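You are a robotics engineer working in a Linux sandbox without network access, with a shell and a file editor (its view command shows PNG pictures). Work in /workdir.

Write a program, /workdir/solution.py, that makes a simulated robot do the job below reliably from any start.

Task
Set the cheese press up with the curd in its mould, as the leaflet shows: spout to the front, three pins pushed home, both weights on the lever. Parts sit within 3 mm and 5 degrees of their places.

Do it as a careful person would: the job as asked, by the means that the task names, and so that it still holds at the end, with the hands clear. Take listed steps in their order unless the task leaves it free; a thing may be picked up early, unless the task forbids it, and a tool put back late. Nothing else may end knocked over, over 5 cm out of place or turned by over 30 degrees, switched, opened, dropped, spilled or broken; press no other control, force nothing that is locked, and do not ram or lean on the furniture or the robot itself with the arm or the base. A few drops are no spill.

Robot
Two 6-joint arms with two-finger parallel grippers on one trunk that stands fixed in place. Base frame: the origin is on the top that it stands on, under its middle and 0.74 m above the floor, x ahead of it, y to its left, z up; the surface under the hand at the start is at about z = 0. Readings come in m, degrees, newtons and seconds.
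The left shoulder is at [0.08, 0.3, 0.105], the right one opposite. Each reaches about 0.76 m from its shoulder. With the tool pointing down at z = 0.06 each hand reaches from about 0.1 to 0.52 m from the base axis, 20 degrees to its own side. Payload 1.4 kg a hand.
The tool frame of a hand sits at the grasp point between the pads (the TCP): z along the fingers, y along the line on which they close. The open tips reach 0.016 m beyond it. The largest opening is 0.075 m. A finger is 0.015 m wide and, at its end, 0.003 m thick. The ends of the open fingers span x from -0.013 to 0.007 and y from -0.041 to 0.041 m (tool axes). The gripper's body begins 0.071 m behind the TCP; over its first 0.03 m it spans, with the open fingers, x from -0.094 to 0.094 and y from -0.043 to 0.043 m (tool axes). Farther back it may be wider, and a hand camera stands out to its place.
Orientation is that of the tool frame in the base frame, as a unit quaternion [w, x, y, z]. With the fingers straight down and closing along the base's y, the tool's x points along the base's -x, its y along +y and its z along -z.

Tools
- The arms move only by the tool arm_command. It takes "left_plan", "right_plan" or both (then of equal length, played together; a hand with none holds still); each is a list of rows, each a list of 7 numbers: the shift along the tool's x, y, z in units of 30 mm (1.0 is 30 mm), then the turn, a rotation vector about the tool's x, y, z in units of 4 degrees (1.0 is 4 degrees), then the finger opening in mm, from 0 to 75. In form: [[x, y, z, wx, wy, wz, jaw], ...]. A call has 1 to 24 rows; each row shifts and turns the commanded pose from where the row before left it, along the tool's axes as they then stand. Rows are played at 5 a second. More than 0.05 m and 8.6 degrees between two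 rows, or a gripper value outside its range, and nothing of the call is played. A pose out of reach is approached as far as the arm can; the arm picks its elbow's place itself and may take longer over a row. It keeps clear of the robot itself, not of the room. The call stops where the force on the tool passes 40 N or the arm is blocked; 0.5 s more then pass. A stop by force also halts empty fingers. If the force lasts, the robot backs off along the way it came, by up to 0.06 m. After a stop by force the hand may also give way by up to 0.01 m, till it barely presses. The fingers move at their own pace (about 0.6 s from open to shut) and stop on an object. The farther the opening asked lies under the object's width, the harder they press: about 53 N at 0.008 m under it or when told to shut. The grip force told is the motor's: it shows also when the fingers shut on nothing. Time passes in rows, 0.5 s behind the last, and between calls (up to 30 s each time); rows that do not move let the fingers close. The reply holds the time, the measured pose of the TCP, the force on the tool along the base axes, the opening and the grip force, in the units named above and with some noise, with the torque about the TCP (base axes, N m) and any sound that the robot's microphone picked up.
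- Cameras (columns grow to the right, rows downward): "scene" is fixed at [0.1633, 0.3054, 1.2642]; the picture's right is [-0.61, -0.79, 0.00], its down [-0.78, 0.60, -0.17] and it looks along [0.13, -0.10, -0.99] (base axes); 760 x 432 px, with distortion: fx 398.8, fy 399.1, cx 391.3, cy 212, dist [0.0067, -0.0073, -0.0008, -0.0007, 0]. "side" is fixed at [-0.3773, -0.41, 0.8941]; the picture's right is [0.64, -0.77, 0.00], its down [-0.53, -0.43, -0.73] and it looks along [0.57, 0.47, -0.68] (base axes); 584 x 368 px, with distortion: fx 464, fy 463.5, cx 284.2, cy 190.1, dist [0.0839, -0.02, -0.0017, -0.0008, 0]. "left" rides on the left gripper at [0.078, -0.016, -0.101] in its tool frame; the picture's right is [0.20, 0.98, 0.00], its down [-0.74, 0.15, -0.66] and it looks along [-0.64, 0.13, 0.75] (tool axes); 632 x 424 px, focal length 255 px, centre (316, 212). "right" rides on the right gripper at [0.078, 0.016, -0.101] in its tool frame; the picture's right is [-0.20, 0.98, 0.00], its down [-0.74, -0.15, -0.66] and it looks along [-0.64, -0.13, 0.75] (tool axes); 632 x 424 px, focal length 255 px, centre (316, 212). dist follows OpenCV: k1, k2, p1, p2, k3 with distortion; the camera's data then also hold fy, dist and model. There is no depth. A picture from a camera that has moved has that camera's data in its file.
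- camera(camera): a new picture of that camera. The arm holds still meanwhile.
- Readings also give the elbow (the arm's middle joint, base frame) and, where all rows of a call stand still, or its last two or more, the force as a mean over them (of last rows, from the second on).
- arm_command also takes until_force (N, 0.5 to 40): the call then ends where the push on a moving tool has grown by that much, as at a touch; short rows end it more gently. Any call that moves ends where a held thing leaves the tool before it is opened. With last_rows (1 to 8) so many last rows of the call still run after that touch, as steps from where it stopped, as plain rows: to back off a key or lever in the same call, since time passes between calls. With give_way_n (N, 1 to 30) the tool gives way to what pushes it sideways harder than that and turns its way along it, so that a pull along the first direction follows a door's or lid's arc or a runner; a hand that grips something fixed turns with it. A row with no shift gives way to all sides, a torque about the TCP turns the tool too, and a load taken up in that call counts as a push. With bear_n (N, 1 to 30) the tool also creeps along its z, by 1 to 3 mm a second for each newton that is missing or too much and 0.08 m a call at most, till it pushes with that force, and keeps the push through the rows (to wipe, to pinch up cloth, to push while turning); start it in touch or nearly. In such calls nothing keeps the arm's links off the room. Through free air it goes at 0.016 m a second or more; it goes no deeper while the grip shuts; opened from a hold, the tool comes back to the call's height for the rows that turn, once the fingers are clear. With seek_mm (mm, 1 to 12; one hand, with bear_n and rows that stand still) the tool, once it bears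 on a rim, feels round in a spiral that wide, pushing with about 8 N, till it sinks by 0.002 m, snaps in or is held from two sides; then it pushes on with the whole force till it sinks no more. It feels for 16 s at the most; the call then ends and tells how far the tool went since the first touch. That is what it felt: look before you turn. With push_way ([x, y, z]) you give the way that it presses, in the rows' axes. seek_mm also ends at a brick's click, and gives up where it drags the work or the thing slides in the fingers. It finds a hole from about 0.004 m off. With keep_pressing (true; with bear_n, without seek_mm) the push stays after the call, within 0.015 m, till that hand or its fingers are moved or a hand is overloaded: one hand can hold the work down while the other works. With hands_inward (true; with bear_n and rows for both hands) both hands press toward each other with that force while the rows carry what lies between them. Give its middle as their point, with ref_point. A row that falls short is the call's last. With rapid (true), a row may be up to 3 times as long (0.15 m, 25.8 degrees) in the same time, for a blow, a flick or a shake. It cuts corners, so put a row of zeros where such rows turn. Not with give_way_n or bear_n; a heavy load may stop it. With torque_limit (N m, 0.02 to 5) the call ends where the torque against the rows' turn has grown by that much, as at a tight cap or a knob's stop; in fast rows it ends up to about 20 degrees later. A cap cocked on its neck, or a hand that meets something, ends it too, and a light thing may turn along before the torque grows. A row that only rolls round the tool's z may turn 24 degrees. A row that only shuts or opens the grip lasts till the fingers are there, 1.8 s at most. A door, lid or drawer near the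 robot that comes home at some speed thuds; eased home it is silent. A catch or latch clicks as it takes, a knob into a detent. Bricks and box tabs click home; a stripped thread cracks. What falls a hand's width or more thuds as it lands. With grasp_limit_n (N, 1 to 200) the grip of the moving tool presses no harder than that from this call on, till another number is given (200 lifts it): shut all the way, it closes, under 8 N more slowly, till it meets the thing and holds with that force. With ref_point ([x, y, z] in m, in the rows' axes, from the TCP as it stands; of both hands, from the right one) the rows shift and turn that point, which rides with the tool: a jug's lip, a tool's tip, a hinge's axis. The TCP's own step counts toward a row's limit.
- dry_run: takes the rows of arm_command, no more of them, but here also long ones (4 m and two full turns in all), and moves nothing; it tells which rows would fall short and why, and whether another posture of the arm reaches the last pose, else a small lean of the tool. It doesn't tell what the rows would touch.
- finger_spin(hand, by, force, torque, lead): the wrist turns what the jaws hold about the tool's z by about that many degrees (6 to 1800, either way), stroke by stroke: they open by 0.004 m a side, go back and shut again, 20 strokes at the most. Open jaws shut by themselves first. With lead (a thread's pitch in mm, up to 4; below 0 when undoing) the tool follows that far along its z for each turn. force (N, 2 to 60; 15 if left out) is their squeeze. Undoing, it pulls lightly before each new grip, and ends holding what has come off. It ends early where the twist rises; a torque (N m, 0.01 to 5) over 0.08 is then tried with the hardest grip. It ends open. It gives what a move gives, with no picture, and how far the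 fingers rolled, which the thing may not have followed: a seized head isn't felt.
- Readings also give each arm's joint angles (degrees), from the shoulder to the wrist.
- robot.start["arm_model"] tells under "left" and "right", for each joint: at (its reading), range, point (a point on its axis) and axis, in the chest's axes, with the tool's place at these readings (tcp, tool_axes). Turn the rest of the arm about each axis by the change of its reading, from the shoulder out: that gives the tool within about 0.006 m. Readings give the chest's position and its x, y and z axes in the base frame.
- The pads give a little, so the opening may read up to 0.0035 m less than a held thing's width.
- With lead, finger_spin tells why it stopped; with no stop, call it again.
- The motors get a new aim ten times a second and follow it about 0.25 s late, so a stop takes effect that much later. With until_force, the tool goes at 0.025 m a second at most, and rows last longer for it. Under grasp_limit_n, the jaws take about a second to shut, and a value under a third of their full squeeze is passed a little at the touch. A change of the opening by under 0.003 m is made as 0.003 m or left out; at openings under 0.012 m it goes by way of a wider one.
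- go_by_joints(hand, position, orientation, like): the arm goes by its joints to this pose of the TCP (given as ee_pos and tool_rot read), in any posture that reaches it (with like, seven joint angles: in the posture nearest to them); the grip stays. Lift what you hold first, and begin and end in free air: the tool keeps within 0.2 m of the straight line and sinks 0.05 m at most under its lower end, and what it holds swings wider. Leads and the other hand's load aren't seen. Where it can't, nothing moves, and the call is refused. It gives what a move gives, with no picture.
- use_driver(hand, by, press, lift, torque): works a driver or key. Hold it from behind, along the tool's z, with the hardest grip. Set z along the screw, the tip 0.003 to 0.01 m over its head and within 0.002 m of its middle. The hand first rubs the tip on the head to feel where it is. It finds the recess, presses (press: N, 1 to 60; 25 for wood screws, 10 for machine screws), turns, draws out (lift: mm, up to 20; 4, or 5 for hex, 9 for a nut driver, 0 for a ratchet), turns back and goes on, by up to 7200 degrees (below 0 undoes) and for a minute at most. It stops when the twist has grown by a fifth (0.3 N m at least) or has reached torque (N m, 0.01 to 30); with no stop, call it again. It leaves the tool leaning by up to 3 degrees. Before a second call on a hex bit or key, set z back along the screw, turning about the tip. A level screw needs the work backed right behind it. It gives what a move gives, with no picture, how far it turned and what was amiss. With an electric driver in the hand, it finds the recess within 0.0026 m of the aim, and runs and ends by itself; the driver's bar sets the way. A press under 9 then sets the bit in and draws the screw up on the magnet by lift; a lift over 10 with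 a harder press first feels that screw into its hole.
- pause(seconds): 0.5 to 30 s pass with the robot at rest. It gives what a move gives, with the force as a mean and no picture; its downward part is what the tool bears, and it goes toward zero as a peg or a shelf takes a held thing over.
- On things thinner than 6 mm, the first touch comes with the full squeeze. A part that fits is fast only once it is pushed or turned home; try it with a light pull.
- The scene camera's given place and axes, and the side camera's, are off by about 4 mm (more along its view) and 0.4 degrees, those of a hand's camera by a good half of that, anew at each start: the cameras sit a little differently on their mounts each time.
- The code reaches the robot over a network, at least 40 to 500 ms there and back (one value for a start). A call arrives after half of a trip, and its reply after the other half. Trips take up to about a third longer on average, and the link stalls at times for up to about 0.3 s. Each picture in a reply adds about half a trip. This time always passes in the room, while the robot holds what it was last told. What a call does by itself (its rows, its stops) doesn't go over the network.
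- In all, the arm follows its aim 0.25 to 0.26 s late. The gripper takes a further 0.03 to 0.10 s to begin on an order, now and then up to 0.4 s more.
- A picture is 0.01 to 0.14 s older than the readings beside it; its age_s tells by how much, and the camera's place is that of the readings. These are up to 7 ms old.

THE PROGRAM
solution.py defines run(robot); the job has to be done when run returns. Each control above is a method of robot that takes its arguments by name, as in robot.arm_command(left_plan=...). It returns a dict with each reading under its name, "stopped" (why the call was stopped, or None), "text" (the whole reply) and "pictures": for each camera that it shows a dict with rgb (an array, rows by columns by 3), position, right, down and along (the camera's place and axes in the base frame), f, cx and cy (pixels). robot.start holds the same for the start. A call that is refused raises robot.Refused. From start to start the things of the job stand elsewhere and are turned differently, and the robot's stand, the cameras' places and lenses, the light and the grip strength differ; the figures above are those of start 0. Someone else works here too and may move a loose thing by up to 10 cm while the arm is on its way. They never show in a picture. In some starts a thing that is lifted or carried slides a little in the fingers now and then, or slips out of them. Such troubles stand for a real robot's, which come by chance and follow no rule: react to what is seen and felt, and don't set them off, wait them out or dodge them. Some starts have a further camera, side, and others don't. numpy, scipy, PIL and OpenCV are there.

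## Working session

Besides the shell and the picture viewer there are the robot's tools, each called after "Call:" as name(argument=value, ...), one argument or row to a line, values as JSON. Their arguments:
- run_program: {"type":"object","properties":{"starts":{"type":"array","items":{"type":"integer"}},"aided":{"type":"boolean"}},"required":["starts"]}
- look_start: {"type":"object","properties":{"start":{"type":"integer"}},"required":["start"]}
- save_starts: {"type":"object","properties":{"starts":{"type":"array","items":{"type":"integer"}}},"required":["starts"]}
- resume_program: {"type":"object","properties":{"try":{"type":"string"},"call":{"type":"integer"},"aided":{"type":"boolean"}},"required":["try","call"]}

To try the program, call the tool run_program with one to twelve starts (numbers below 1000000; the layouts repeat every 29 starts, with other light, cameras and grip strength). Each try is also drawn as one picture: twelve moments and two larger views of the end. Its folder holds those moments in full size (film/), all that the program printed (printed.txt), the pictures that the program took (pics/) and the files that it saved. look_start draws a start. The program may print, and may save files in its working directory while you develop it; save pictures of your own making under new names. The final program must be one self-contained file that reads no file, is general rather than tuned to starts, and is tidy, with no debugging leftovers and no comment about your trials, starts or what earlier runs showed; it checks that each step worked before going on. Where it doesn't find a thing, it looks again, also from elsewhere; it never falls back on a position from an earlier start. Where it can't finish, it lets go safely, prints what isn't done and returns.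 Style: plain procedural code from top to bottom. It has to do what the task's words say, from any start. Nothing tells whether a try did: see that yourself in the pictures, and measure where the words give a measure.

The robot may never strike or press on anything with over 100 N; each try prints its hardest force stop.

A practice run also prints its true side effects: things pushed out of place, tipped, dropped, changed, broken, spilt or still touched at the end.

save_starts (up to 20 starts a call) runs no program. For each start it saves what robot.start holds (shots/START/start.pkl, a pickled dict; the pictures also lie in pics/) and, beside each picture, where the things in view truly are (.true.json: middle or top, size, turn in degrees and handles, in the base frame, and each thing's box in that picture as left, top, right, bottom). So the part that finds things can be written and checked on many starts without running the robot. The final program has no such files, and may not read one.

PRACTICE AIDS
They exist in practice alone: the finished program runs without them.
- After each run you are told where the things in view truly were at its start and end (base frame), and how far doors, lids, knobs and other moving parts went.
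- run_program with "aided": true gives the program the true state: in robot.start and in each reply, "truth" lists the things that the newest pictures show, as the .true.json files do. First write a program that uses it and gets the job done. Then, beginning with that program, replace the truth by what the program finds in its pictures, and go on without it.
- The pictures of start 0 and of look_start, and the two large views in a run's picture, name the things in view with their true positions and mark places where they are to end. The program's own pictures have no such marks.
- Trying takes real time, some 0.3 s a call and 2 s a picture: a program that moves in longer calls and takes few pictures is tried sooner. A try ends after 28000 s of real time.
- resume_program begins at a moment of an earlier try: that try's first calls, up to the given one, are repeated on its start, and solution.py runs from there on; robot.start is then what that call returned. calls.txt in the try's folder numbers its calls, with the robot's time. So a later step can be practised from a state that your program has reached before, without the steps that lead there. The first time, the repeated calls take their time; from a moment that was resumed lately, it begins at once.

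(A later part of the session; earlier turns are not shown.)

```bash
cd /workdir; cat s/c_parts.py
```

```text
# ---------------------------------------------------------------- the things of the job (sizes in millimetres)

POST_Y, BASE_TOP, SHOULDER, LOW_HOLE, HIGH_HOLE = 100.2, 22.0, 140.0, 152.3, 205.6
PIVOT_Y, PIVOT_Z, PEG_Y, PEG_SEAT = 114.0, 13.1, -121.1, 14.3
DOWN = pose(R=np.diag([-1.0, 1.0, -1.0]))
SPOUT = shifted(join(drum(6.8, 54, 82, METAL, OUTLINE, 1), rim(5.8, 82, 1, -1, BLACK)), at(0, 0, 10) @ ry(-90))


def press_shape():
    S = [box(-67, 67, -139.6, 139.6, 0, BASE_TOP, WOOD, radius=2), cross_hole(12.5, POST_Y, HIGH_HOLE, 4.1)]
    for s in (1, -1):
        S += [box(-22.6, 22.6, s * POST_Y - 17.7, s * POST_Y + 17.7, 17, SHOULDER, WOOD, radius=1.5), cross_hole(12.5, s * POST_Y, LOW_HOLE, 4.1),
              hull(slab(7.6 * s, 12.5 * s, 88.4, 112, 138) + slab(7.6 * s, 12.5 * s, 88.4, 112, 222.3) + slab(7.6 * s, 10.7 * s, 90.2, 110.2, 225), WOOD)]
        for u in (1, -1):
            S += [shifted(drum(3.9, 20, 30.5, WOOD), at(42.9 * u, 42.9 * s, 0)), shifted(rim(3.5, 22.8, 1, 1, ANY), at(54.1 * u, 127.3 * s, 0))]
    return join(*S, hull(slab(-12.5, 12.5, -112, -88.4, 138) + slab(-12.5, 12.5, -112, -88.4, 170.5) + slab(-10.7, 10.7, -110.2, -90.2, 173.2), WOOD),
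                shape(solids=[solid(slab(-12.5, 12.5, 87, 113.4, 138) + slab(-12.5, 12.5, 87, 113.4, 191))]),
                block(-12.5, 12.5, -112, -88.4, 138, 173.2), block(-12.5, 12.5, 88.4, 112, 138, 225))


def tray_shape():
    inside = [rim(r, z, 1, out, METAL, NOOK) for r, z, out in ((52.9, 4.5, -1), (34, 4.5, -1), (34, 8.6, -1), (36.1, 8.6, 1))]
    return join(tube(52.9, 56, 3.9, 18, METAL), *inside, SPOUT, dict(drum(56, 0, 3.9, METAL), edges=np.zeros((0, 15))), block(-56, 56, -56, 56, 0, 18, 56))


def beam_shape():
    S = [box(-23, 23, -130, 130, 0, 24, WOOD, CREASE)]
    for z, up in ((24, 1), (0, -1)):
        S.append(rim(8.25, z, up, -1, WOOD))
        sides = join(line((13.6, -12.7, z), (13.6, 12.7, z), up * UP, (-1, 0, 0), WOOD), line((-13.6, 12.7, z), (13.6, 12.7, z), up * UP, (0, -1, 0), WOOD))
        S += [shifted(sides, at(0, y, 0) @ rz(turn)) for y in (POST_Y, -POST_Y) for turn in (0, 180)]
    return join(*S, cross_hole(23, POST_Y, 12, 4.1), cross_hole(23, -POST_Y, 12, 4.1))


def lever_shape():
    body = hull([(x, y, z) for x in (-7, 7) for y, z in ((136, 0), (136, 27.5), (93.7, 27.5), (-136, 10.5), (-136, 0))], WOOD, CREASE)
    body['edges'] = body['edges'][np.sum(body['edges'][:, 6:9] * body['edges'][:, 9:12], 1) < 0.9]
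    peg = join(drum(3.55, 13, 54.6, ANY, OUTLINE, 1.5), drum(12, 11.1, PEG_SEAT, ANY))
    return join(body, cross_hole(7, PIVOT_Y, PIVOT_Z, 4.15), shifted(peg, at(0, PEG_Y, 0)), *[block(-7, 7, y, y + 68, 0, z) for y, z in ((68, 27.5), (0, 25), (-68, 20), (-136, 15))])


def leaflet_shape():
    sheet = hull([(x, y, z) for y in (-212, 212) for x, z in ((-94, 0), (-92, 0), (57, 262), (59, 262))], PALE)
    return join(sheet, shifted(block(0, 40, -212, 212, 0, 303), at(-94, 0, 0) @ ry(30)), block(0, 97, -212, 212, 0, 160))


def pinches(spots, z, width, leans, frame=np.eye(4), floor=3.0, cost=0.0, best_lean=20):
    """Grips at these spots along the frame's x: closing along its y, leaning about that, with the tips above the floor.
    Each is the tool's pose, the width between the pads and a cost."""
    out = []
    for x in spots:
        for lean in leans:
            c, s = np.cos(np.radians(lean)), np.sin(np.radians(lean))
            height = max(z, floor + 5 * c + max(7 * s, -6 * s))
            out.append((frame @ at(x, 0, height) @ ry(-lean) @ DOWN @ at(0, 0, -11), width, cost + (x / 130) ** 2 + ((lean - best_lean) / 110) ** 2))
    return out


def flat_pinches(spots, thickness):
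    """Grips on a long part's top and bottom faces, with the tool level. They can be taken only in the air."""
    return [grip for y in spots for side in (90, -90) for roll in (90, -90)
            for grip in pinches([0], -2, thickness, range(-45, 46, 15), at(0, y, thickness / 2) @ rz(side) @ rx(roll), -99, (y / 200) ** 2, 0)]


def filling(form):
    """Balls (x, y, z, radius) that fill a shape's blocks."""
    balls = []
    for B, half, corner in form['blocks']:
        r = min(half.min(), 12 * MM)
        steps = [np.linspace(r - h, h - r, int(np.ceil((h - r) / max(r, 7 * MM) * 1.1)) + 1) for h in half]
        P = np.stack(np.meshgrid(*steps), -1).reshape(-1, 3)
        if corner:
            P[:, :2] *= np.minimum(1, (corner - r) / np.maximum(np.linalg.norm(P[:, :2], axis=1), 1e-9))[:, None]
        balls.append(np.c_[place(B, P), np.full(len(P), 1.15 * r)])
    return np.vstack(balls)


def kind(form, turns=(0,), grips=(), squeeze=200, rest=np.eye(4)):
    """A sort of thing: its shape, the turns that leave it the same, its grips and how hard it may be squeezed (N)."""
    poses, widths, costs = (np.array([grip[k] for grip in grips], float) for k in range(3))
    return {'shape': form, 'balls': filling(form), 'turns': rz(np.array(turns, float)), 'rest': rest,
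            'grips': poses, 'widths': widths, 'costs': costs, 'squeeze': squeeze}


def catalogue():
    round_, leans = range(0, 360, 15), range(-40, 51, 5)
    by_rim = [grip for a in range(0, 360, 15) if abs(a - 90) > 35 for turn in (0, 180)
              for grip in pinches([0], 0, 3, range(-10, 41, 10), rz(a) @ at(0, 54.4, 0) @ rz(turn) @ at(-4, 0, 0), 6.5)]
    by_head = [grip for turn in (0, 180) for grip in pinches([0], 0, 16, range(-30, 36, 5), at(-27, 0, 0) @ rz(turn), -5.5, best_lean=0)]
    beam_grips = pinches(range(-90, 91, 15), 10, 46, leans, rz(90), 4) + flat_pinches((-50, -25, 25, 50), 24)
    lever_grips = [grip for turn in (90, -90) for grip in pinches(range(-75, 76, 15), 11, 14, leans, rz(turn), 3)] + flat_pinches((50, 62), 25)
    pin = join(box(-39, -11.5, -7.9, 7.9, -7.8, 7.8, RED, CREASE, 1), shifted(drum(3.95, -13, 39, WOOD, OUTLINE, 2.5), ry(90)))
    return {
        'press': kind(press_shape()),
        'tray': kind(tray_shape(), grips=by_rim),
        'mould': kind(tube(29.5, 33, 0, 78, PALE, OUTLINE, 1.1), round_, pinches([0], 52, 66, range(-10, 46, 5)), 20),
        'curd': kind(drum(28.9, 0, 58, CREAM, OUTLINE, 3.8), round_, pinches([0], 43, 58, range(0, 41, 5)), 5.2, at(0, 0, 3)),
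        'follower': kind(join(drum(29.1, 0, 9.8, GREEN, CREASE, 0.6), drum(13.9, 9, 34, GREEN, OUTLINE, 1.5)), round_, pinches([0], 24, 28, range(-10, 46, 5))),
        'beam': kind(beam_shape(), (0, 180), beam_grips),
        'pin': kind(pin, grips=by_head, rest=at(0, 0, 8)),
        'plunger': kind(join(drum(20, 58.4, 74, WOOD, OUTLINE, 1.6), drum(7.9, 0, 62, WOOD, OUTLINE, 3)), round_, pinches([0], 63, 40, range(-10, 56, 5), floor=56)),
        'lever': kind(lever_shape(), grips=lever_grips),
        'weight': kind(join(drum(26, 0, 17, BLACK, OUTLINE, 0.9), rim(4.8, 17, 1, -1, BLACK)), round_, pinches([0], 0, 52, range(-10, 51, 5), floor=2.5)),
        'leaflet': kind(leaflet_shape()),
        'plunger stand': kind(box(-28, 28, -28, 28, 0, 26, DARK), (0, 90, 180, 270)),
        'curd stand': kind(drum(40, 0, 6, PALE, OUTLINE), round_),
    }


def leaflet_step(name, sort, seat, entries, way=UP, onto=None, stop=0.0, lead=3.0):
    """A part goes to its seat on the press, or on the part of an earlier step. It comes from the given way, meets
    openings at the entries and is let go at the stop (both in mm before the seat). The arm is soft, so it presses
    the harder the farther its aim runs ahead of the part: the lead (mm) is the most that this may be."""
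    return {'name': name, 'kind': sort, 'seat': seat, 'entries': entries, 'way': np.array(way, float), 'onto': onto, 'stop': stop, 'lead': lead}


KINDS = catalogue()
FRONT, RIGHT = (-1, 0, 0), (0, -1, 0)
LEAFLET = [
    leaflet_step('tray', 'tray', at(0, 0, BASE_TOP), (9,)),
    leaflet_step('mould', 'mould', at(0, 0, 4), (4.6,), onto='tray'),
    leaflet_step('curd', 'curd', at(0, 0, 0), (78,), onto='mould', stop=64),
    leaflet_step('follower', 'follower', at(0, 0, 58), (20,), onto='mould', stop=2),
    leaflet_step('beam', 'beam', at(0, 0, SHOULDER), (85, 33)),
    leaflet_step('left pin', 'pin', at(-11.5, POST_Y, LOW_HOLE), (50.5,), FRONT, lead=9),
    leaflet_step('right pin', 'pin', at(-11.5, -POST_Y, LOW_HOLE), (50.5,), FRONT, lead=9),
    leaflet_step('plunger', 'plunger', at(0, 0, -22), (46,), onto='beam', stop=1.5),
    leaflet_step('lever', 'lever', at(0, POST_Y - PIVOT_Y, HIGH_HOLE - PIVOT_Z), (34,), RIGHT, lead=5),
    leaflet_step('lever pin', 'pin', at(-1, POST_Y, HIGH_HOLE), (50.5,), FRONT, lead=9),
    leaflet_step('first weight', 'weight', at(0, PEG_Y, PEG_SEAT), (41,), onto='lever', stop=1.5),
    leaflet_step('second weight', 'weight', at(0, PEG_Y, PEG_SEAT + 17), (24,), onto='lever', stop=1.5),
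]
```

```bash
cd /workdir; cat s/m_run.py s/k_seat.py
```

```text
# ---------------------------------------------------------------- the job

THINGS = ('press', 'leaflet', 'tray', 'beam', 'lever', 'follower', 'weight', 'weight', 'pin', 'pin', 'pin', 'mould', 'curd', 'plunger', 'plunger stand', 'curd stand')


def new_job(robot):
    things = [{'kind': sort, 'T': None, 'state': 'fixed' if sort in ('press', 'leaflet') else 'loose'} for sort in THINGS]
    job = {'robot': robot, 'arms': {hand: new_arm(robot.start, hand) for hand in SIDE}, 'things': things, 'press': things[0], 'parts': {}, 'ghosts': [],
           'cameras': [name for name in ('scene', 'side') if name in robot.start['pictures']],
           'fixtures': block(-70, 30, -50, 50, 0, 900, 50)['blocks'] + block(790, 900, -2000, 2000, 0, 2000)['blocks']}
    note(job, robot.start)
    return job


def get_bearings(job):
    """Finds the press, moves the arms out of the cameras' way, finds the parts and calibrates the arms."""
    start = job['robot'].start['pictures']
    for name in job['cameras']:
        for thing in job['things'][:2]:
            if thing['T'] is None:
                thing['T'] = search(job, thing, fixed_view(job, start[name]))
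    unknown = block(-2000, 2000, -2000, 2000, 0, 70)['blocks']
    job['fixtures'] += unknown
    for hand, arm in job['arms'].items():
        view = placed(job, arm, make_view(start[hand]))
        seat_camera(arm, view)
        if job['press']['T'] is not None:
            sight(job, arm, placed(job, arm, view), 0.7)
        park(job, arm)
    job['fixtures'].pop()
    survey(job)
    if job['press']['T'] is None:
        raise Setback('the press is nowhere to be seen')
    for arm in job['arms'].values():
        calibrate(job, arm)
        park(job, arm)


def next_part(job, step):
    """The thing to use for a step: one that is in a hand or on its way already, else the one that is easiest to take."""
    things = [thing for thing in job['things'] if thing['kind'] == step['kind'] and thing['state'] != 'set']
    for thing in things:
        if thing['state'] == 'held' or (thing['T'] is not None and on_its_way(job, step, thing['T'])):
            return thing
    survey(job)
    if all(thing['T'] is None for thing in things):
        clear_view(job)
        survey(job)
    if all(thing['T'] is None for thing in things):
        job['ghosts'].clear()
        look_around(job, things[0])
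    things = [thing for thing in things if thing['T'] is not None]
    return things[0] if len(things) == 1 else max(things, key=lambda thing: grip_worth(job, thing, step))


def grip_worth(job, thing, step):
    try:
        choice = choose_grip(job, thing, step)
    except Setback:
        return -9
    return choice['worth'] - 0.3 * ('stop' in choice)


def clear_view(job):
    for arm in job['arms'].values():
        if not arm['holds']:
            park(job, arm)


def check_hands(job):
    """Finds out whether the hands still hold their things. Gives the thing that has been lost, if any."""
    note(job, job['robot'].pause(seconds=1.5))
    lost = None
    for arm in job['arms'].values():
        if arm['holds']:
            try:
                look_in_hand(job, arm, [hand_view(job, arm)], True)
            except Setback:
                if arm['gap'] < 0.5 * arm['shut'] + 1.5:
                    lost, arm['holds'] = arm['holds'], None
                    lost.update(T=None, state='loose', near=tool(arm)[:3, 3])
                    set_jaw(job, arm, 20)
                    withdraw(job, arm)
    return lost


def look_at_place(job, step, thing):
    """Looks from a good side at a part's seat; gives the pose at which the part is there, or None."""
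    thing['T'] = seat_of(job, step)
    spot = place(thing['T'], MM * np.array(MEETS.get(step['kind'], (0, 0, 0))))
    for arm in sorted(job['arms'].values(), key=lambda arm: -SIDE[arm['hand']] * spot[1]):
        park(job, other(job, arm))
        if view_from(job, arm, [thing, job['parts'].get(step['onto'], job['press'])], spot):
            return find_in_seat(job, step, thing, [arm])


def settle(job, step, thing, T, allowance):
    """Notes where a part was seen after it left the hand, and tells whether it is in its seat."""
    thing['T'] = T
    if T is None or not np.all(np.array(misfit(job, step, T)) < np.array([2.5, 4]) * allowance):
        return False
    thing['state'] = 'set'
    job['parts'][step['name']] = thing
    if step['kind'] != 'lever':
        seat = seat_of(job, step) @ nearest_turn(job, step, T)
        thing['T'] = seat @ rz(np.degrees(rotvec(inv(seat) @ T)[2]) * (step['kind'] == 'tray'))
    return True


def do_step(job, step):
    """Does one step of the leaflet, and after a setback tries again from what it then finds."""
    for attempt in range(7):
        allowance = 1 + 0.15 * attempt
        try:
            lost = check_hands(job) if attempt else None
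            if lost and np.linalg.norm(lost['near'] - seat_of(job, step)[:3, 3]) < 0.2 and settle(job, step, lost, look_at_place(job, step, lost), allowance):
                return
            thing = next_part(job, step)
            arms = set_part(job, bring(job, thing, step), step)
            if settle(job, step, thing, find_in_seat(job, step, thing, arms), allowance) or settle(job, step, thing, look_at_place(job, step, thing), allowance):
                return
            raise Setback('the %s is not in its seat' % step['name'])
        except Setback as setback:
            print('%s, try %d: %s' % (step['name'], attempt + 1, setback))
            log('SETBACK', setback)
    raise Setback('the %s could not be set' % step['name'])


def clear_hands(job):
    """Lays down what the hands still hold and takes them away from the press."""
    for arm in job['arms'].values():
        try:
            check_hands(job)
            if arm['holds']:
                put_aside(job, arm)
            park(job, arm)
        except Setback as setback:
            print('While clearing the hands: %s' % setback)


def run(robot):
    job = new_job(Spy(robot))
    try:
        get_bearings(job)
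        for step in LEAFLET:
            log('=====', step['name'])
            do_step(job, step)
    except Setback as setback:
        print('Stopped: %s.' % setback)
    clear_hands(job)
    left = [step['name'] for step in LEAFLET if step['name'] not in job['parts']]
    print('Not done: %s.' % ', '.join(left) if left else 'The cheese press is set up.')
# ---------------------------------------------------------------- setting a part in its seat

MEETS = {'lever': (0, PIVOT_Y, PIVOT_Z), 'pin': (25, 0, 0), 'beam': (0, 0, 12), 'tray': (-30, 0, 9)}


def look_at_seat(job, arm, step, pushing=False):
    """One picture measures the arm against the press, the part that is to be met, and the part in the hand.
    Where the other hand watches, its picture counts too."""
    looks = [(who, hand_view(job, who)) for who in [arm] + [other(job, arm)] * job['watched']]
    views = [view for who, view in looks if sight(job, who, view, lasting=who is arm and not pushing) or who is arm or step['onto']]
    if step['onto']:
        base = job['parts'][step['onto']]
        fit, T = measure(job, base, views, *play_of(base))
        log('onto', fit['share'], fit['count'], offset(T, base['T']) * SHOW, verr(base, T))
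        for view in views: snap(job, view, [(base, T)])
        if fit['share'] > 0.5:
            base['T'] = T
        for who, view in looks * job['watched']:
            sight_part(job, who, view, base)
    look_in_hand(job, arm, views)


def play_of(part):
    """How a seated part can still move, as arguments of measure."""
    if part['kind'] == 'lever':
        return loose(1.5, (1, 0.7, 0.7)), (7, 4, 3), place(part['T'], MM * np.array([0, PIVOT_Y, PIVOT_Z]))
    return loose((1, 1, 0.3), (0.1, 0.1, 0.5)), (7, 4, 3)


def seat_errors(job, arm, step):
    return off_way(job, step, pose_of(job, arm['holds']))


def tool_goal(job, arm, step, mm):
    return along(job, step, mm) @ arm['turn'] @ inv(arm['grip'])


def aim_at(job, arm, step, mm, step_length=0.004, aside=(0, 0, 0)):
    """Moves the aim to where a free part would stand so far before its seat."""
    goal = joints_for(arm, at(*aside) @ tool_goal(job, arm, step, mm)) + arm['slack']
    if np.isnan(goal).any():
        raise Setback('the seat of the %s is out of reach' % step['name'])
    return play(job, arm, paced(arm['hand'], np.array([arm['aim'], goal]), step_length))


def line_up(job, arm, step, mm, within, tries=4):
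    """Corrects and looks until the part is seen to stand in line with its seat. Play in the joints shows only in pictures."""
    for _ in range(tries):
        home_in(job, arm, tool_goal(job, arm, step, mm), 0.4 * MM, 3)
        look_at_seat(job, arm, step)
        depth, aside = seat_errors(job, arm, step)
        log('line up', depth, aside, offset(tool(arm), tool_goal(job, arm, step, depth)) * SHOW)
        if aside < within:
            break
    arm['slack'] = arm['aim'] - joints_for(arm, tool_goal(job, arm, step, depth))


def feed(job, arm, step, end, lead, aside=(0, 0, 0)):
    """Moves the part on its way until it is so many millimetres before the seat, or the aim has the given lead on it."""
    depth = mark = seat_errors(job, arm, step)[0]
    for _ in range(24):
        mark = max(mark - 10, end) if mark > end else mark - max(depth - end, 1)
        mark = max(mark, depth - max(lead, 10 * (mark >= end)) - 1)
        reply = aim_at(job, arm, step, mark, aside=aside); stopped = reply['stopped']
        pickle.dump((step['name'], arm['hand'], arm['aim'], arm['q'], arm['force'], reply[arm['hand'] + '_ft_torque']), open('k.pkl', 'ab'))
        depth, off = seat_errors(job, arm, step)
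        log('feed', mark, depth, off, offset(tool(arm), tool_goal(job, arm, step, depth)) * SHOW, arm['force'], stopped)
        if depth < end + 0.8 or stopped or depth - mark > lead or (off > 5 and gentle(arm)):
            break
    return depth


def enter(job, arm, step, entry):
    """Gets the part through an opening on its way."""
    inside = max(entry - 7, step['stop'] - 1)
    for attempt in range(5):
        line_up(job, arm, step, entry + 2.5, (1.3 if step['kind'] == 'tray' else 0.7) * 0.85 ** attempt)
        feed(job, arm, step, inside, step['lead'])
        look_at_seat(job, arm, step, True)
        depth = seat_errors(job, arm, step)[0]
        log('entered', depth)
        if depth < (entry + inside) / 2:
            return
        aim_at(job, arm, step, entry + 4)
    raise Setback('the %s does not go in' % step['name'])


def push_home(job, arm, step):
    """Presses a pin in ever harder until it is seen to be home."""
    for lead in (10, 16, 22, 28, 34):
        feed(job, arm, step, -3, lead)
        look_at_seat(job, arm, step, True)
        depth = seat_errors(job, arm, step)[0]
        log('pushed', lead, depth, job['sound'])
        if depth < 1.2 and lead > 10:
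            return


def watch(job, arm, step):
    """Takes the other hand to where it sees the held part meet its seat."""
    thing = arm['holds']
    ahead = arm_blocks(dict(arm, q=joints_for(arm, tool_goal(job, arm, step, step['stop']))))
    spot = place(pose_of(job, thing), MM * np.array(MEETS.get(step['kind'], (0, 0, 0))))
    job['watched'] = view_from(job, other(job, arm), [thing, job['parts'].get(step['onto'], job['press'])], spot, ahead)


def insert(job, arm, step):
    """Moves the held part from before its seat into it."""
    look_at_seat(job, arm, step)
    watch(job, arm, step)
    look_at_seat(job, arm, step)
    entries = [entry for entry in step['entries'] if entry - 7 < seat_errors(job, arm, step)[0]]
    for entry in entries:
        if entry != entries[0]:
            feed(job, arm, step, entry + 4, step['lead'])
        enter(job, arm, step, entry)
    if step['kind'] == 'pin':
        push_home(job, arm, step)
    elif step['kind'] == 'lever':
        feed(job, arm, step, 2, step['lead'])
        line_up(job, arm, step, 0, 1.5, 2)
        aim_at(job, arm, step, 0, aside=(0, 0, -3))
        return
    elif step['kind'] == 'weight':
        askew = place(inv(job['press']['T']), seat_of(job, step)[:3, 3])[0] / MM
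        feed(job, arm, step, step['stop'], step['lead'], (-askew, 0, 0))
        return
    else:
        if not entries:
            line_up(job, arm, step, seat_errors(job, arm, step)[0] + 1.5, 1.5, 2)
        feed(job, arm, step, step['stop'] - (step['stop'] == 0), step['lead'])
    aim_at(job, arm, step, seat_errors(job, arm, step)[0])


def set_part(job, arm, step):
    thing, P = arm['holds'], pose_of(job, arm['holds'])
    job['watched'], arm['slack'] = False, arm['aim'] - arm['q']
    if on_its_way(job, step, P):
        arm['turn'] = nearest_turn(job, step, P)
    else:
        arm['turn'] = seat_turn(job, arm, step)[1]
        park(job, other(job, arm))
        travel(job, arm, joints_for(arm, tool_goal(job, arm, step, hover(step))))
    insert(job, arm, step)
    look_at_seat(job, arm, step, True)
    log('release', *seat_errors(job, arm, step))
    let_go(job, arm)
    return [arm] + [other(job, arm)] * job['watched']


def misfit(job, step, P):
    """By how many millimetres and degrees a part at P is out of its seat."""
    K, seat = KINDS[step['kind']], seat_of(job, step) @ nearest_turn(job, step, P)
    middle = K['balls'][:, :3].mean(0)
    angle = apart(P, seat)[1] if len(K['turns']) < 3 else np.degrees(np.arccos(min(P[:3, 2] @ seat[:3, 2], 1)))
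    return np.linalg.norm(place(P, middle) - place(seat, middle)) / MM, angle


def find_in_seat(job, step, thing, arms):
    """The pose at which these hands see a part in its seat or on the way to it, or None."""
    views = [hand_view(job, arm) for arm in arms]
    for arm, view in zip(arms, views):
        sight(job, arm, view)
        if step['onto']:
            sight_part(job, arm, view, job['parts'][step['onto']])
    found = []
    for depth in np.arange(0, step['entries'][0] + 4, 7):
        start = pose(step['way'] * depth * MM) @ seat_of(job, step)
        found.append(measure(job, thing, views, loose(2.5, 2), (12, 5, 3), T=start))
        if found[0][0]['share'] > 0.8:
            break
    fit, T = max(found, key=lambda f: f[0]['share'] * (f[0]['count'] >= 12))
    log('seated', step['name'], fit['share'], fit['count'], *misfit(job, step, T), verr(thing, T))
    for view in views: snap(job, view, [(thing, T)])
    return T if fit['share'] > 0.55 and fit['count'] >= 12 else None
```

```bash
cd /workdir; cat s/j_hands.py s/g_move.py
```

```text
# ---------------------------------------------------------------- taking, passing on and letting go

PARK = np.array([-110.0, -10, 100, 60, 90, 0])


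def park(job, arm):
    if np.abs(arm['q'] - PARK).max() > 5:
        travel(job, arm, PARK)


def in_tool_axes(arm, basis):
    return np.kron(np.eye(2), tool(arm)[:3, :3]) @ basis


def look_in_hand(job, arm, views, wide=False):
    """Measures how the held thing sits in the fingers. It is taken to sit as before unless the pictures show that it slid."""
    thing, T = arm['holds'], tool(arm)
    if arm['gap'] < arm['shut'] - 4 or arm['gap'] < 0.4:
        raise Setback('the %s has slipped out of the fingers' % thing['kind'])
    fit, P = measure(job, thing, views, in_tool_axes(arm, loose((1.5, 0.7, 1.5), (1, 1.5, 1))), (7, 4, 3), T[:3, 3], T @ arm['anchor'])
    if len(views) > 1:
        arm['anchor'] = inv(T) @ P
    if wide or fit['share'] < 0.75:
        slid, Q = measure(job, thing, views, in_tool_axes(arm, loose((5, 1, 5), (2.5, 7, 2.5))), (30, 12, 5, 3), T[:3, 3])
        if slid['count'] > 1.15 * fit['count'] + 3:
            fit, P, arm['anchor'] = slid, Q, inv(T) @ Q
    log('in hand', fit['share'], fit['count'], arm['gap'], offset(inv(T) @ P @ inv(arm['grip']), np.eye(4)) * SHOW, verr(thing, P))
    for view in views: snap(job, view, [(thing, P)])
    if fit['share'] < 0.4:
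        raise Setback('the %s is not in the fingers as it was taken' % thing['kind'])
    arm['grip'] = inv(T) @ P


def withdraw(job, arm):
    """Draws the open fingers straight off what they held, by the easiest way."""
    T = tool(arm)
    ways = unit([UP, -T[:3, 2], UP - T[:3, 2], -T[:3, 2] * (1, 1, 0) + 0.4 * UP])
    paths = pose(ways[:, None] * np.array([0.004, 0.012, 0.025, 0.04])[:, None]) @ T
    q = joints_for(arm, paths)
    room = clearance(arm, np.nan_to_num(q), arm['gap'], obstacles(job) + arm_blocks(other(job, arm)))
    able = np.minimum.accumulate(joint_room(q) > 0, 1)
    worth = np.where(able, np.minimum(room, 15 * MM) + 20 * MM + 3 * np.minimum(room - 5 * MM, 0), 0).sum(1)
    best = np.argmax(worth)
    if able[best, 0]:
        glide(job, arm, paths[best, able[best].sum() - 1])


def let_go(job, arm):
    thing = arm['holds']
    thing['T'] = pose_of(job, thing)
    set_jaw(job, arm, opening(arm['width']))
    arm['holds'] = None
    if other(job, arm)['holds'] is not thing:
        thing['state'] = 'loose'
    withdraw(job, arm)


def take(job, arm, thing, G, width, view, airborne=False):
    """From the start of its approach, closes the hand on a thing."""
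    basis = loose(2, 1.5) if airborne else loose((2, 2, 1.5), (0.3, 0.3, 1.5))
    path = approach(thing, thing['T'] @ G, airborne)
    glide(job, arm, path[2])
    near = nudged(path[0], offset(path[1], path[0]) * 0.2)
    if glide(job, arm, near, until_force=9)['stopped']:
        glide(job, arm, path[2])
        raise Setback('the fingers met something on the way to the ' + thing['kind'])
    fit, T = measure(job, thing, [view, hand_view(job, arm)], basis, (7, 4, 3))
    log('near', fit['share'], fit['count'], offset(T, thing['T']) * SHOW, verr(thing, T))
    if fit['share'] < 0.5:
        glide(job, arm, path[2])
        raise Setback('the %s is no longer where it was seen' % thing['kind'])
    thing['T'] = T
    home_in(job, arm, T @ G, 0.8 * MM, 3)
    grip = inv(tool(arm)) @ T
    reply = set_jaw(job, arm, 0, grasp_limit_n=KINDS[thing['kind']]['squeeze'])
    if KINDS[thing['kind']]['squeeze'] < 10:
        reply = note(job, job['robot'].pause(seconds=1.5))
    log('shut', arm['gap'], reply[arm['hand'] + '_finger_force'], offset(tool(arm), T @ G) * SHOW)
    if not width - 4.5 - 8 * (thing['kind'] == 'curd') < arm['gap'] < width + 3.5 or arm['gap'] < 0.4:
        set_jaw(job, arm, opening(width))
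        withdraw(job, arm)
        raise Setback('the fingers did not close on the %s as meant' % thing['kind'])
    centred = inv(G)
    centred[[0, 2], 3] += place(grip @ G, np.zeros(3))[[0, 2]]
    arm.update(holds=thing, grip=centred, anchor=centred, width=width, shut=arm['gap'])
    thing['state'] = 'held'


def fetch(job, thing, step):
    """Picks a loose thing up; gives the arm that holds it."""
    for _ in range(4):
        choice = choose_grip(job, thing, step)
        arm, G, planned = choice['arm'], choice['G'], thing['T']
        log('grip', thing['kind'], arm['hand'], choice['worth'], 'stop' in choice, np.degrees(np.arccos(-G[2, 2])), G[:3, 3] * 1e3)
        park(job, other(job, arm))
        arm['jaw'] = opening(choice['width'])
        travel(job, arm, joints_for(arm, approach(thing, planned @ G)[2]))
        view = hand_view(job, arm)
        relocate(job, thing, view)
        distance, angle = apart(thing['T'], planned)
        if distance < 12 * MM and angle < 7:
            break
    else:
        raise Setback('the %s keeps moving' % thing['kind'])
    take(job, arm, thing, G, choice['width'], view)
    if not on_its_way(job, step, thing['T']):
        glide(job, arm, at(0, 0, 45) @ tool(arm))
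    look_in_hand(job, arm, [hand_view(job, arm)], True)
    return arm


def lay_down(job, arm, T):
    """Sets the held thing down on the table at T."""
    travel(job, arm, joints_for(arm, at(0, 0, 35) @ T @ inv(arm['grip'])))
    look_in_hand(job, arm, [hand_view(job, arm)])
    home_in(job, arm, at(0, 0, 5) @ T @ inv(arm['grip']), 1 * MM, 2)
    glide(job, arm, at(0, 0, -1) @ T @ inv(arm['grip']), 0.002, until_force=5)
    thing = arm['holds']
    let_go(job, arm)
    thing['T'] = T


def put_aside(job, arm):
    X, worth = free_spots(job, arm, arm['holds'], inv(arm['grip']), arm['width'])
    if not len(X) or worth.max() <= 0:
        raise Setback('there is no room to lay the %s down' % arm['holds']['kind'])
    lay_down(job, arm, X[np.argmax(worth - 0.3 * np.linalg.norm(X[:, :3, 3] - tool(arm)[:3, 3], axis=1))])


def hand_over(job, arm, stop):
    """The other hand takes the held thing in the air; gives that arm."""
    thing, taker = arm['holds'], stop['taker']
    park(job, taker)
    travel(job, arm, joints_for(arm, stop['T'] @ inv(arm['grip'])))
    look_in_hand(job, arm, [hand_view(job, arm)])
    thing['T'] = pose_of(job, thing)
    taker['jaw'] = opening(stop['width']) + 8
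    travel(job, taker, joints_for(taker, approach(thing, thing['T'] @ stop['G'], True)[2]))
    view = hand_view(job, taker)
    fit, thing['T'] = measure(job, thing, [view], loose(4, 1.5), (16, 7, 4, 3))
    if fit['share'] < 0.5:
        raise Setback('the %s hand does not see the %s that it is to take over' % (taker['hand'], thing['kind']))
    arm['grip'] = inv(tool(arm)) @ thing['T']
    take(job, taker, thing, stop['G'], stop['width'], view, True)
    let_go(job, arm)
    park(job, arm)
    look_in_hand(job, taker, [hand_view(job, taker)], True)
    return taker


def seat_turn(job, arm, step):
    """The ease with which the arm can set the part it holds, and the part's best turn for that."""
    there = placing_ease(job, arm, arm['holds'], step, inv(arm['grip'])[None], arm['width'])[:, 0]
    return there.max(), KINDS[step['kind']]['turns'][np.argmax(there)]


def bring(job, thing, step):
    """Gets a thing into a hand that can set it in its seat; gives that arm."""
    arm = next((arm for arm in job['arms'].values() if arm['holds'] is thing), None)
    for _ in range(4):
        arm = arm or fetch(job, thing, step)
        there = seat_turn(job, arm, step)[0]
        if there > 0.2 or on_its_way(job, step, pose_of(job, thing)):
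            return arm
        stop = best_stop(job, arm, thing, inv(arm['grip']), arm['width'], grip_table(job, thing, step))
        log('stop', there, stop['worth'], stop.get('taker') is not None)
        if there > 0 and there + 0.15 > stop['worth']:
            return arm
        if stop['worth'] <= 0:
            break
        arm = hand_over(job, arm, stop) if stop['taker'] else lay_down(job, arm, stop['T'])
    raise Setback('no arm can bring the %s to its seat' % thing['kind'])


# ---------------------------------------------------------------- moving

class Setback(Exception):
    """A step did not go as meant; the message says how."""


def read_pose(reply, hand):
    w, x, y, z = reply[hand + '_tool_rot']
    return pose(reply[hand + '_ee_pos'], Rotation.from_quat([x, y, z, w]).as_matrix())


def note(job, reply):
    for hand, arm in job['arms'].items():
        arm['q'] = solve_joints(hand, read_pose(reply, hand))
        arm['gap'] = reply[hand + '_finger_gap'] / MM
        arm['force'] = np.array(reply[hand + '_contact_force'])
    job['sound'] = reply.get('sound')
    if 'click' in reply.get('text', '') or 'thud' in reply.get('text', ''): log('SOUND', reply['text'][-150:])
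    return reply


def new_arm(start, hand):
    view, T = make_view(start['pictures'][hand]), read_pose(start, hand)
    given = inv(T) @ view['T']
    return {'hand': hand, 'lens': view, 'given mount': given, 'mount': given, 'cal': CAL_MEAN.copy(), 'spread': np.diag(CAL_SIGMA ** 2),
            'shift': np.eye(4), 'sights': [], 'aim': solve_joints(hand, T), 'jaw': 75.0, 'holds': None, 'grip': None}


def play(job, arm, aims, **options):
    """Moves the motors' aim through these joint angles, one to a row."""
    hand = arm['hand']
    for i in range(0, len(aims), 24):
        T = link_frames(hand, np.vstack([arm['aim'], aims[i:i + 24]]))[6]
        steps = inv(T[:-1]) @ T[1:]
        rows = np.c_[steps[:, :3, 3] / 0.03, np.degrees(rotvec(steps)) / 4, np.full(len(steps), arm['jaw'])]
        reply = note(job, job['robot'].arm_command(**{hand + '_plan': rows.tolist()}, **options))
        arm['aim'] = arm['q'] if reply['stopped'] else aims[i:i + 24][-1]
        if reply['stopped']:
            break
    return reply


def paced(hand, path, step):
    """Rows along a path of joint angles, each moving the tool by about one step at most, gently at both ends."""
    q = np.vstack([np.linspace(a, b, 20, endpoint=False) for a, b in zip(path, path[1:])] + [path[-1]])
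    T = link_frames(hand, q)[6]
    steps = inv(T[:-1]) @ T[1:]
    effort = np.maximum(np.linalg.norm(steps[:, :3, 3], axis=1), np.linalg.norm(rotvec(steps), axis=1) * 0.3)
    s = np.r_[0, np.cumsum(effort + 1e-9)]
    pace = np.r_[0.4, np.ones(int(s[-1] / step)), 0.5, 0.2]
    marks = np.cumsum(pace) / pace.sum() * s[-1]
    return np.stack([np.interp(marks, s, q[:, j]) for j in range(6)], -1)


def travel(job, arm, goal):
    """Goes to these joint readings by a free way. Tight stretches are taken slowly and in pieces, each from the readings."""
    for margin in (28 * MM, 20 * MM, 13 * MM):
        path = route(job, arm, goal, margin)
        if path is not None:
            break
    else:
        raise Setback('no free way for the %s arm' % arm['hand'])
    rows = paced(arm['hand'], path, 0.012)
    tight = clearance(arm, rows, *surroundings(job, arm)) < 21 * MM
    log('travel', arm['hand'], margin * 1e3, len(path), len(rows), tight.sum())
    while len(rows):
        n = 4 if tight[:3].any() else np.argmax(np.r_[tight, True, True][1:]) + 1
        n = len(rows) if len(rows) < n + 3 else n
        arm['aim'] = arm['q']
        reply = play(job, arm, paced(arm['hand'], np.vstack([arm['q'], rows[:n]]), 0.014 if tight[:3].any() or gentle(arm) else 0.03))
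        if reply['stopped']:
            raise Setback('the %s arm was stopped: %s' % (arm['hand'], reply['stopped']))
        rows, tight = rows[n:], tight[n:]
    arm['shift'] = np.eye(4)


def line_to(arm, T):
    now = tool(arm)
    q = joints_for(arm, np.array([nudged(now, offset(T, now) * s) for s in np.linspace(0, 1, 7)]))
    if joint_room(q).min() < -1.5:
        raise Setback('out of the %s arm\'s reach' % arm['hand'])
    return q


def glide(job, arm, T, step=0.015, **options):
    """Moves the tool straight to T."""
    q = line_to(arm, T)
    return play(job, arm, paced(arm['hand'], q + arm['aim'] - q[0], step), **options)


def set_jaw(job, arm, mm, **options):
    arm['jaw'] = float(np.clip(mm, 0, 75))
    return play(job, arm, np.array([arm['aim']] * 2), **options)


# ---------------------------------------------------------------- looking with the hand cameras

def arm_solids(arm, whole=True):
    """What an arm hides from a camera: its fingers and gripper and, for any camera but its own, all the rest."""
    F = true_frames(arm, arm['q'])
    parts = [(6, finger_shape(arm['gap']))] + whole * [(k, box(*size, ANY)) for k, size in LINK_BOXES]
    return [planes @ inv(F[k]) for k, form in parts for planes in form['solids']]


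def placed(job, arm, view):
    view.update(T=tool(arm) @ mount(arm), arms=arm_solids(arm, False) + arm_solids(other(job, arm)))
    return view


def hand_view(job, arm):
    view = make_view(job['robot'].camera(camera=arm['hand'])['pictures'][arm['hand']])
    arm['q'] = solve_joints(arm['hand'], view['T'] @ inv(arm['given mount']))
    return placed(job, arm, view)


def seat_camera(arm, view):
    """Corrects the camera's place on the gripper by where the fingers show."""
    view = dict(view, T=arm['given mount'], arms=[])
    fit = align([view], finger_shape(arm['gap']), [], view['T'][:3, 3], loose(2.2, 0.22), (16, 7, 4, 3))
    if fit['share'] > 0.8:
        arm['mount'] = inv(fit['move']) @ arm['given mount']
    return fit['share'] > 0.8


def pose_of(job, thing):
    return next((tool(arm) @ arm['grip'] for arm in job['arms'].values() if arm['holds'] is thing), thing['T'])


def shape_of(job, thing):
    form = KINDS[thing['kind']]['shape']
    for arm in job['arms'].values():
        if arm['holds'] is thing and thing['kind'] == 'curd':
            form = squashed(form, arm['grip'][1, :3], min((arm['gap'] + 2) / arm['width'], 1))
    return shifted(form, pose_of(job, thing))


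def solids(job, without):
    return [planes for thing in job['things'] if thing is not without and thing['T'] is not None for planes in shape_of(job, thing)['solids']]


def sight(job, arm, view, least=0.6, lasting=True):
    """Calibrates the arm by how the press shows in its picture; while the arm pushes, only for the moment."""
    about, press = tool(arm)[:3, 3], job['press']
    _, J = camera_slopes(arm, arm['q'], about)
    basis = np.linalg.cholesky(J @ arm['spread'] @ J.T + loose(0.8, 0.2) ** 2)
    doubt = 255 * (np.linalg.norm(basis[3:]) + np.linalg.norm(basis[:3]) / 0.2)
    reaches = (50, 20, 8, 4, 3) if doubt > 10 else (16, 7, 4, 3) if doubt > 4.5 else (7, 4, 3)
    fit = align([view], shape_of(job, press), solids(job, press), about, basis, reaches)
    if fit['share'] < 0.75:
        wider = align([view], shape_of(job, press), solids(job, press), about, 2.5 * basis, (reaches[0] + 12,) + reaches)
        fit, basis = (wider, 2.5 * basis) if wider['share'] > fit['share'] + 0.08 else (fit, basis)
    log('sight', arm['hand'], fit['share'], fit['count'], doubt, offset(fit['move'] @ pose(about), pose(about)) * SHOW)
    if fit['share'] < least or fit['count'] < 40:
        return False
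    seen = inv(fit['move']) @ view['T']
    if lasting:
        arm['sights'].append((arm['q'], seen, about, inv(basis).T @ (fit['info'] - np.eye(6)) @ inv(basis) / 3))
        recalibrate(arm)
    arm['shift'] = seen @ inv(tool(arm) @ mount(arm)) @ arm['shift']
    placed(job, arm, view)
    return True


def viewpoints(job, arm, spots, nearest, farthest, avoid=()):
    """Joint readings, well above the table, from which the hand's camera has most of these spots in view."""
    bearing, slant, roll, pan, tilt, distance = np.random.default_rng(0).uniform((0, 95, -70, -18, -32, nearest), (360, 165, 70, 18, -8, farthest), (30000, 6)).T
    camera = pose(spots.mean(0)) @ rz(bearing) @ rx(slant) @ pose(np.outer(distance, -UP)) @ rz(roll) @ ry(pan) @ rx(tilt)
    q = joints_for(arm, camera @ inv(mount(arm)))
    Y = np.einsum('nmi,nij->nmj', spots - camera[:, None, :3, 3], camera[:, :3, :3])
    shown = (np.abs(Y[..., 0]) < 1.15 * Y[..., 2]) & (Y[..., 1] > -0.8 * Y[..., 2]) & (Y[..., 1] < 0.2 * Y[..., 2])
    q = q[(joint_room(q) > 5) & (shown.mean(1) > 0.6)][:400]
    above = block(-2000, 2000, -2000, 2000, 0, 70)['blocks']
    return q[clearance(arm, q, 75, obstacles(job) + arm_blocks(other(job, arm)) + above + list(avoid)) > 35 * MM]


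def doubt_in(view, form, blockers, about):
    """How unsure a shape's pose near a point would be after a look from this view, from 0 to 6."""
    e = visible_edges(view, view['T'], form, blockers + view['arms'])
    J = np.c_[e['slope'], np.cross(e['X'] - about, e['slope'])] @ loose(1.5, 1.2)
    return np.trace(inv(J.T @ J / 3 + np.eye(6)))


def view_from(job, arm, subjects, spot, avoid=()):
    """Takes the hand to where its camera shows best how these things stand at a spot. Tells whether it got there."""
    q, rated = viewpoints(job, arm, spot[None], 0.12, 0.36, avoid)[:120], []
    forms = [(shape_of(job, subject), solids(job, subject)) for subject in subjects]
    for joints in q:
        view = placed(job, dict(arm, q=joints), dict(arm['lens']))
        rated.append(sum(doubt_in(view, form, blockers, spot) for form, blockers in forms) + np.abs(joints - arm['q']).max() / 600)
    for best in np.argsort(rated)[:3]:
        if route(job, arm, q[best], 20 * MM) is not None:
            log('view from', arm['hand'], len(q), rated[best])
            travel(job, arm, q[best])
            return True
    return False


def calibrate(job, arm):
    """Sights the press from several sides, each time from where the arm is least sure of itself."""
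    press = job['press']['T']
    spots = place(press, MM * np.array([(x, y, 20) for x in (-67, 67) for y in (-120, 0, 120)] + [(0, y, z) for y in (POST_Y, -POST_Y) for z in (80, 150)]))
    q, sights = viewpoints(job, arm, spots, 0.17, 0.33), 0
    for _ in range(min(len(q), 12)):
        J = camera_slopes(arm, q, np.tile(place(press, (0, 0, 0.1)), (len(q), 1)))[1] / np.diag(loose(0.7, 0.15))[:, None]
        gain = np.linalg.slogdet(np.eye(6) + J @ arm['spread'] @ np.swapaxes(J, 1, 2))[1]
        best = np.argmax(gain * (sights > 0) - np.abs(q - arm['q']).max(1) / 150)
        travel(job, arm, q[best])
        q = np.delete(q, best, 0)
        view = hand_view(job, arm)
        if arm['mount'] is arm['given mount'] and seat_camera(arm, view):
            placed(job, arm, view)
        sights += sight(job, arm, view, 0.75)
        if sights == 7:
            break
    if sights < 3:
        raise Setback('the %s hand does not make out the press' % arm['hand'])


def home_in(job, arm, T, within=0.5 * MM, tries=5):
    """Glides to T and corrects what the joints' friction leaves."""
    for _ in range(tries):
        reply = glide(job, arm, T)
        distance, angle = apart(tool(arm), T)
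        if reply['stopped'] or (distance < within and angle < within * 600):
            break
    return reply


def sight_part(job, arm, view, part):
    """Corrects the arm for the moment by how a seated part shows in its picture."""
    about = tool(arm)[:3, 3]
    fit = align([view], shape_of(job, part), solids(job, part), about, loose(1.5, 0.15), (5, 3))
    if fit['share'] > 0.5:
        arm['shift'] = inv(fit['move']) @ arm['shift']
        placed(job, arm, view)


def measure(job, thing, views, basis, reaches, about=None, T=None):
    """Fits a thing's pose to the views, from where it was last seen or from T; gives the fit and that pose."""
    now = pose_of(job, thing)
    T = now if T is None else T
    fit = align(views, shifted(shape_of(job, thing), T @ inv(now)), solids(job, thing), T[:3, 3] if about is None else about, basis, reaches)
    T = fit['move'] @ T
    if thing['kind'] == 'tray':
        spout = shifted(SPOUT, T)
        turn = align(views, spout, solids(job, thing) + shifted(KINDS['tray']['shape'], T)['solids'], T[:3, 3], np.radians(4) * np.r_[0, 0, 0, T[:3, 2]][:, None], (24, 10, 4))
        T = turn['move'] @ T if turn['share'] > 0.5 and turn['count'] > 7 else T
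    return fit, T
```

```bash
cd /workdir; cat lg.sh vs.py dbg.py; ./lg.sh 020_start8 curd | cut -c1-170 | head -50
```

```text
#!/bin/sh
# lg.sh run [from-step] : compact log
cat /workdir/runs/$1*/log.txt | sed -n "/===== ${2:-}/,\$p" | tr '\n' '|' | sed 's/|   snap / #/g' | tr '|' '\n'
# view snaps: python3 vs.py out run scale cols n1 n2 ...  (crops round the fitted thing)
exec(open('dev.py').read())
def load_snap(run,n):
    d,items,others=pickle.load(open(glob.glob(f'/workdir/runs/{run}*/snap{n:03d}.pkl')[0],'rb'))
    d['lab']=cv2.cvtColor(cv2.GaussianBlur(d['rgb'].astype(np.float32)/255,(0,0),0.6),cv2.COLOR_RGB2Lab); d.setdefault('arms',d.get('fingers')); d['size']=d['rgb'].shape[1::-1]; return d,items,others
def tile(v,items,others,size=420,pad=25,flip=True,bare=False):
    forms=[shifted(KINDS[k]['shape'],T) for k,T in items]; bl=[p for k,T in others for p in shifted(KINDS[k]['shape'],T)['solids']]
    Y=place(inv(v['T']),np.vstack([f['edges'][:,:3] for f in forms])); uv=pixels(v,Y[Y[:,2]>0.02]); H,W=v['rgb'].shape[:2]
    uv=np.clip(uv,0,(W,H)); c=(uv.max(0)+uv.min(0))/2; r=max(min((uv.max(0)-uv.min(0)).max()/2+pad,H/2),20); c=np.clip(c,r,np.array([W,H])-r); s=size/(2*r)
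    M=np.array([[s,0,(r-c[0])*s],[0,s,(r-c[1])*s]]); im=cv2.warpAffine((255*(v['rgb'][...,::-1]/255.)**0.7).astype(np.uint8),M,(size,size),flags=cv2.INTER_CUBIC)
    for f in forms if not bare else ():
        pr=probe(v,v['T'],f,bl+v['arms'],3)
        if pr is None: continue
        w,p=nearest_edges(pr,np.zeros(len(pr['X'])),1.0); good=(abs(w)<1)&(p>0.15)
        for q,g in zip(pr['uv'],good): cv2.circle(im,tuple(((q*s+M[:,2])*16).astype(int)),20,(0,255,0) if g else (0,0,255),-1,cv2.LINE_AA,4)
    return im[::-1,::-1].copy() if flip and not v['dist'].any() else im
def sheet(out,ims,cols):
    while len(ims)%cols: ims.append(np.zeros_like(ims[0]))
    cv2.imwrite(out,np.vstack([np.hstack(ims[i:i+cols]) for i in range(0,len(ims),cols)]))
if __name__=='__main__':
    out,run,size,cols=sys.argv[1],sys.argv[2],int(sys.argv[3]),int(sys.argv[4]); ims=[]
    for n in sys.argv[5:]:
        im=tile(*load_snap(run,int(n.strip('b'))),size,bare='b' in n); cv2.putText(im,n,(4,18),0,0.6,(0,255,255),2); ims.append(im)
    sheet(out,ims,cols)
import pickle
np.set_printoptions(precision=2,suppress=True,linewidth=200)
SHOW=np.array([1e3,1e3,1e3,57.3,57.3,57.3])
LOG=open('log.txt','w') if 'dev' not in globals().get('MODE','') else None
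def log(*a):
    s=' '.join(('%.2f'%x if isinstance(x,float) else '['+' '.join('%.1f'%y for y in x.ravel())+']' if isinstance(x,np.ndarray) else str(x)) for x in a)
    print(s,file=LOG,flush=True)
SNAPS=[]
def snap(job,view,items):
    SNAPS.append(1); d={k:v for k,v in view.items() if k!='lab'}
    d['rgb']=(cv2.cvtColor(view['lab'],cv2.COLOR_Lab2RGB)*255).astype(np.uint8) if 'rgb' not in view else view['rgb']
    pickle.dump((d,[(t['kind'],T) for t,T in items],[(t['kind'],pose_of(job,t)) for t in job['things'] if t['T'] is not None and not any(t is u for u,_ in items)]),open('snap%03d.pkl'%len(SNAPS),'wb')); log('   snap',len(SNAPS))
_make_view=make_view
def make_view(p): return dict(_make_view(p),rgb=p['rgb'])
_route=route
def route(job,arm,goal,m):
    p=_route(job,arm,goal,m)
    if LOG: pickle.dump(({k:v for k,v in job.items() if k not in('robot','arms')}|{'arms':{h:{k:v for k,v in a.items() if k!='lens'} for h,a in job['arms'].items()}},arm['hand'],goal,p),open('route.pkl','wb'))
    return p
TRUTH={}
class Spy:
    def __init__(s,r): s.r=r; s.Refused=r.Refused; s.start=r.start
    def __getattr__(s,n):
        def f(**k):
            out=getattr(s.r,n)(**k)
            if out.get('truth') and n=='camera': TRUTH['now']=out['truth']
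            return out
        return f
MID={'tray':(-13,0,9),'mould':(0,0,39),'curd':(0,0,29),'follower':(0,0,17),'beam':(0,0,12),'pin':(0,0,0),'plunger':(0,0,37),'lever':(0,0,27.5),'weight':(0,0,8.5)}
def verr(thing,T):
    k=thing['kind']; p=place(T,np.array(MID[k])*MM); c=[t for t in TRUTH.get('now',[]) if t['name'].split()[-1]==k]
    if not c: return ''
    t=min(c,key=lambda t:np.linalg.norm(p-t['centre'])); a=(np.degrees(np.arctan2(T[1,0],T[0,0]))-t['yaw']-90+90)%180-90
    return 'E['+' '.join('%.1f'%x for x in (p-t['centre'])*1e3)+(' y%.1f]'%a if len(KINDS[k]['turns'])<3 else ']')
===== curd
grip curd left 1.00 False 20.00 [3.6 -1.0 53.3]
travel right 28.00 8 90 1
travel left 28.00 6 20 0
found 0.98 116 [-0.8 6.5 -1.0 0.2 -0.1 0.0] E[16.1 -0.4 -2.2] #54
near 0.84 202 [0.1 0.3 0.2 0.2 -0.1 0.0] E[16.1 -0.2 -2.0]
shut 50.80 4.10 [0.6 -0.8 0.3 0.3 0.1 -0.3]
in hand 0.79 92 50.80 [-1.9 0.8 1.5 -0.3 -0.6 0.0] E[18.3 -0.5 -2.4] #55
travel left 28.00 17 49 7
sight left 0.91 292 3.65 [0.1 0.4 -0.4 0.0 0.0 0.2]
onto 0.82 122 [0.4 -0.8 0.4 0.0 0.0 0.0] E[13.0 -0.2 -0.3] #56
in hand 0.84 98 50.80 [0.3 -0.1 0.2 -0.0 -0.4 0.1] E[16.3 -2.1 -2.9] #57
view from right 38 4.55
travel right 28.00 7 81 0
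sight left 0.92 296 3.58 [-0.1 -0.1 -0.0 0.0 -0.0 0.0]
sight right 0.95 347 3.67 [0.4 -0.0 -0.8 -0.0 0.0 -0.0]
onto 0.78 204 [-0.3 0.1 0.6 -0.0 0.0 -0.0] E[12.8 -0.1 0.3] #58 #59
in hand 0.60 102 50.80 [-0.1 -0.0 -0.0 -0.1 0.2 0.0] E[17.0 -2.5 -3.5] #60 #61
sight left 0.92 302 3.58 [-0.1 -1.3 -0.8 0.1 0.0 -0.1]
sight right 0.96 347 3.67 [0.9 0.5 -0.9 0.0 -0.0 -0.0]
onto 0.83 209 [-0.0 -0.0 0.6 -0.1 0.0 -0.0] E[12.8 -0.0 0.9] #62 #63
in hand 0.63 106 50.80 [0.0 0.1 0.2 0.2 -0.2 0.0] E[16.2 -2.6 -3.4] #64 #65
line up 80.73 0.44 [-0.3 0.3 -0.0 -0.1 -0.0 0.1]
feed 71 70.98 1.38 [1.2 0.2 -0.0 -0.3 -0.3 -0.4] [0.9 -0.5 -0.1] None
sight left 0.92 269 3.57 [0.5 -0.1 -0.1 -0.0 0.0 -0.0]
sight right 0.96 349 3.67 [0.9 0.5 -0.5 -0.0 -0.0 0.0]
onto 0.67 172 [-1.8 1.4 0.3 -0.0 -0.0 -0.0] E[12.0 -0.6 0.1] #66 #67
in hand 0.74 84 50.50 [1.5 -0.4 -0.6 -0.2 4.2 0.1] E[15.9 -2.5 -3.5] #68 #69
entered 70.40
feed 64 63.92 1.69 [1.4 -0.1 -0.0 -0.2 -0.3 -0.4] [2.1 -1.6 0.2] None
sight left 0.92 249 3.57 [0.9 -0.3 -0.8 -0.1 -0.0 0.0]
sight right 0.95 346 3.67 [1.0 0.3 -0.5 0.1 0.0 -0.0]
onto 0.37 96 [-0.9 1.0 0.1 0.0 -0.0 0.0] E[14.1 -2.6 -2.8] #70 #71
in hand 0.68 98 49.60 [-4.7 0.5 1.2 0.5 14.4 0.0] E[15.7 -1.7 -1.2] #72 #73
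release 66.57 6.19
sight left 0.87 307 3.58 [-0.2 -0.5 -0.5 0.1 -0.0 -0.0]
sight right 0.94 342 3.67 [0.1 -0.0 0.0 0.0 -0.0 0.0]
seated curd 0.58 81 27.37 3.12 E[11.5 0.3 27.2] #74 #75
travel right 28.00 7 78 0
view from left 40 5.06
travel left 28.00 2 8 0
sight left 0.94 272 3.68 [-0.9 -0.8 -0.7 -0.1 0.0 -0.2]
seated curd 0.90 78 45.81 1.49 E[-0.6 8.8 46.5] #76
SETBACK the curd is not in its seat
grip curd left 0.91 False 15.00 [-2.5 1.4 53.6]
travel left 28.00 2 12 0
found 0.83 85 [-3.2 -0.4 -0.5 -0.1 0.1 -0.0] E[-3.7 8.4 45.9] #77
near 0.45 94 [-0.0 0.0 0.0 0.0 0.0 -0.0] E[-3.8 8.4 46.0]
SETBACK the curd is no longer where it was seen
grip curd left 0.92 False 15.00 [-2.8 0.7 53.6]
```

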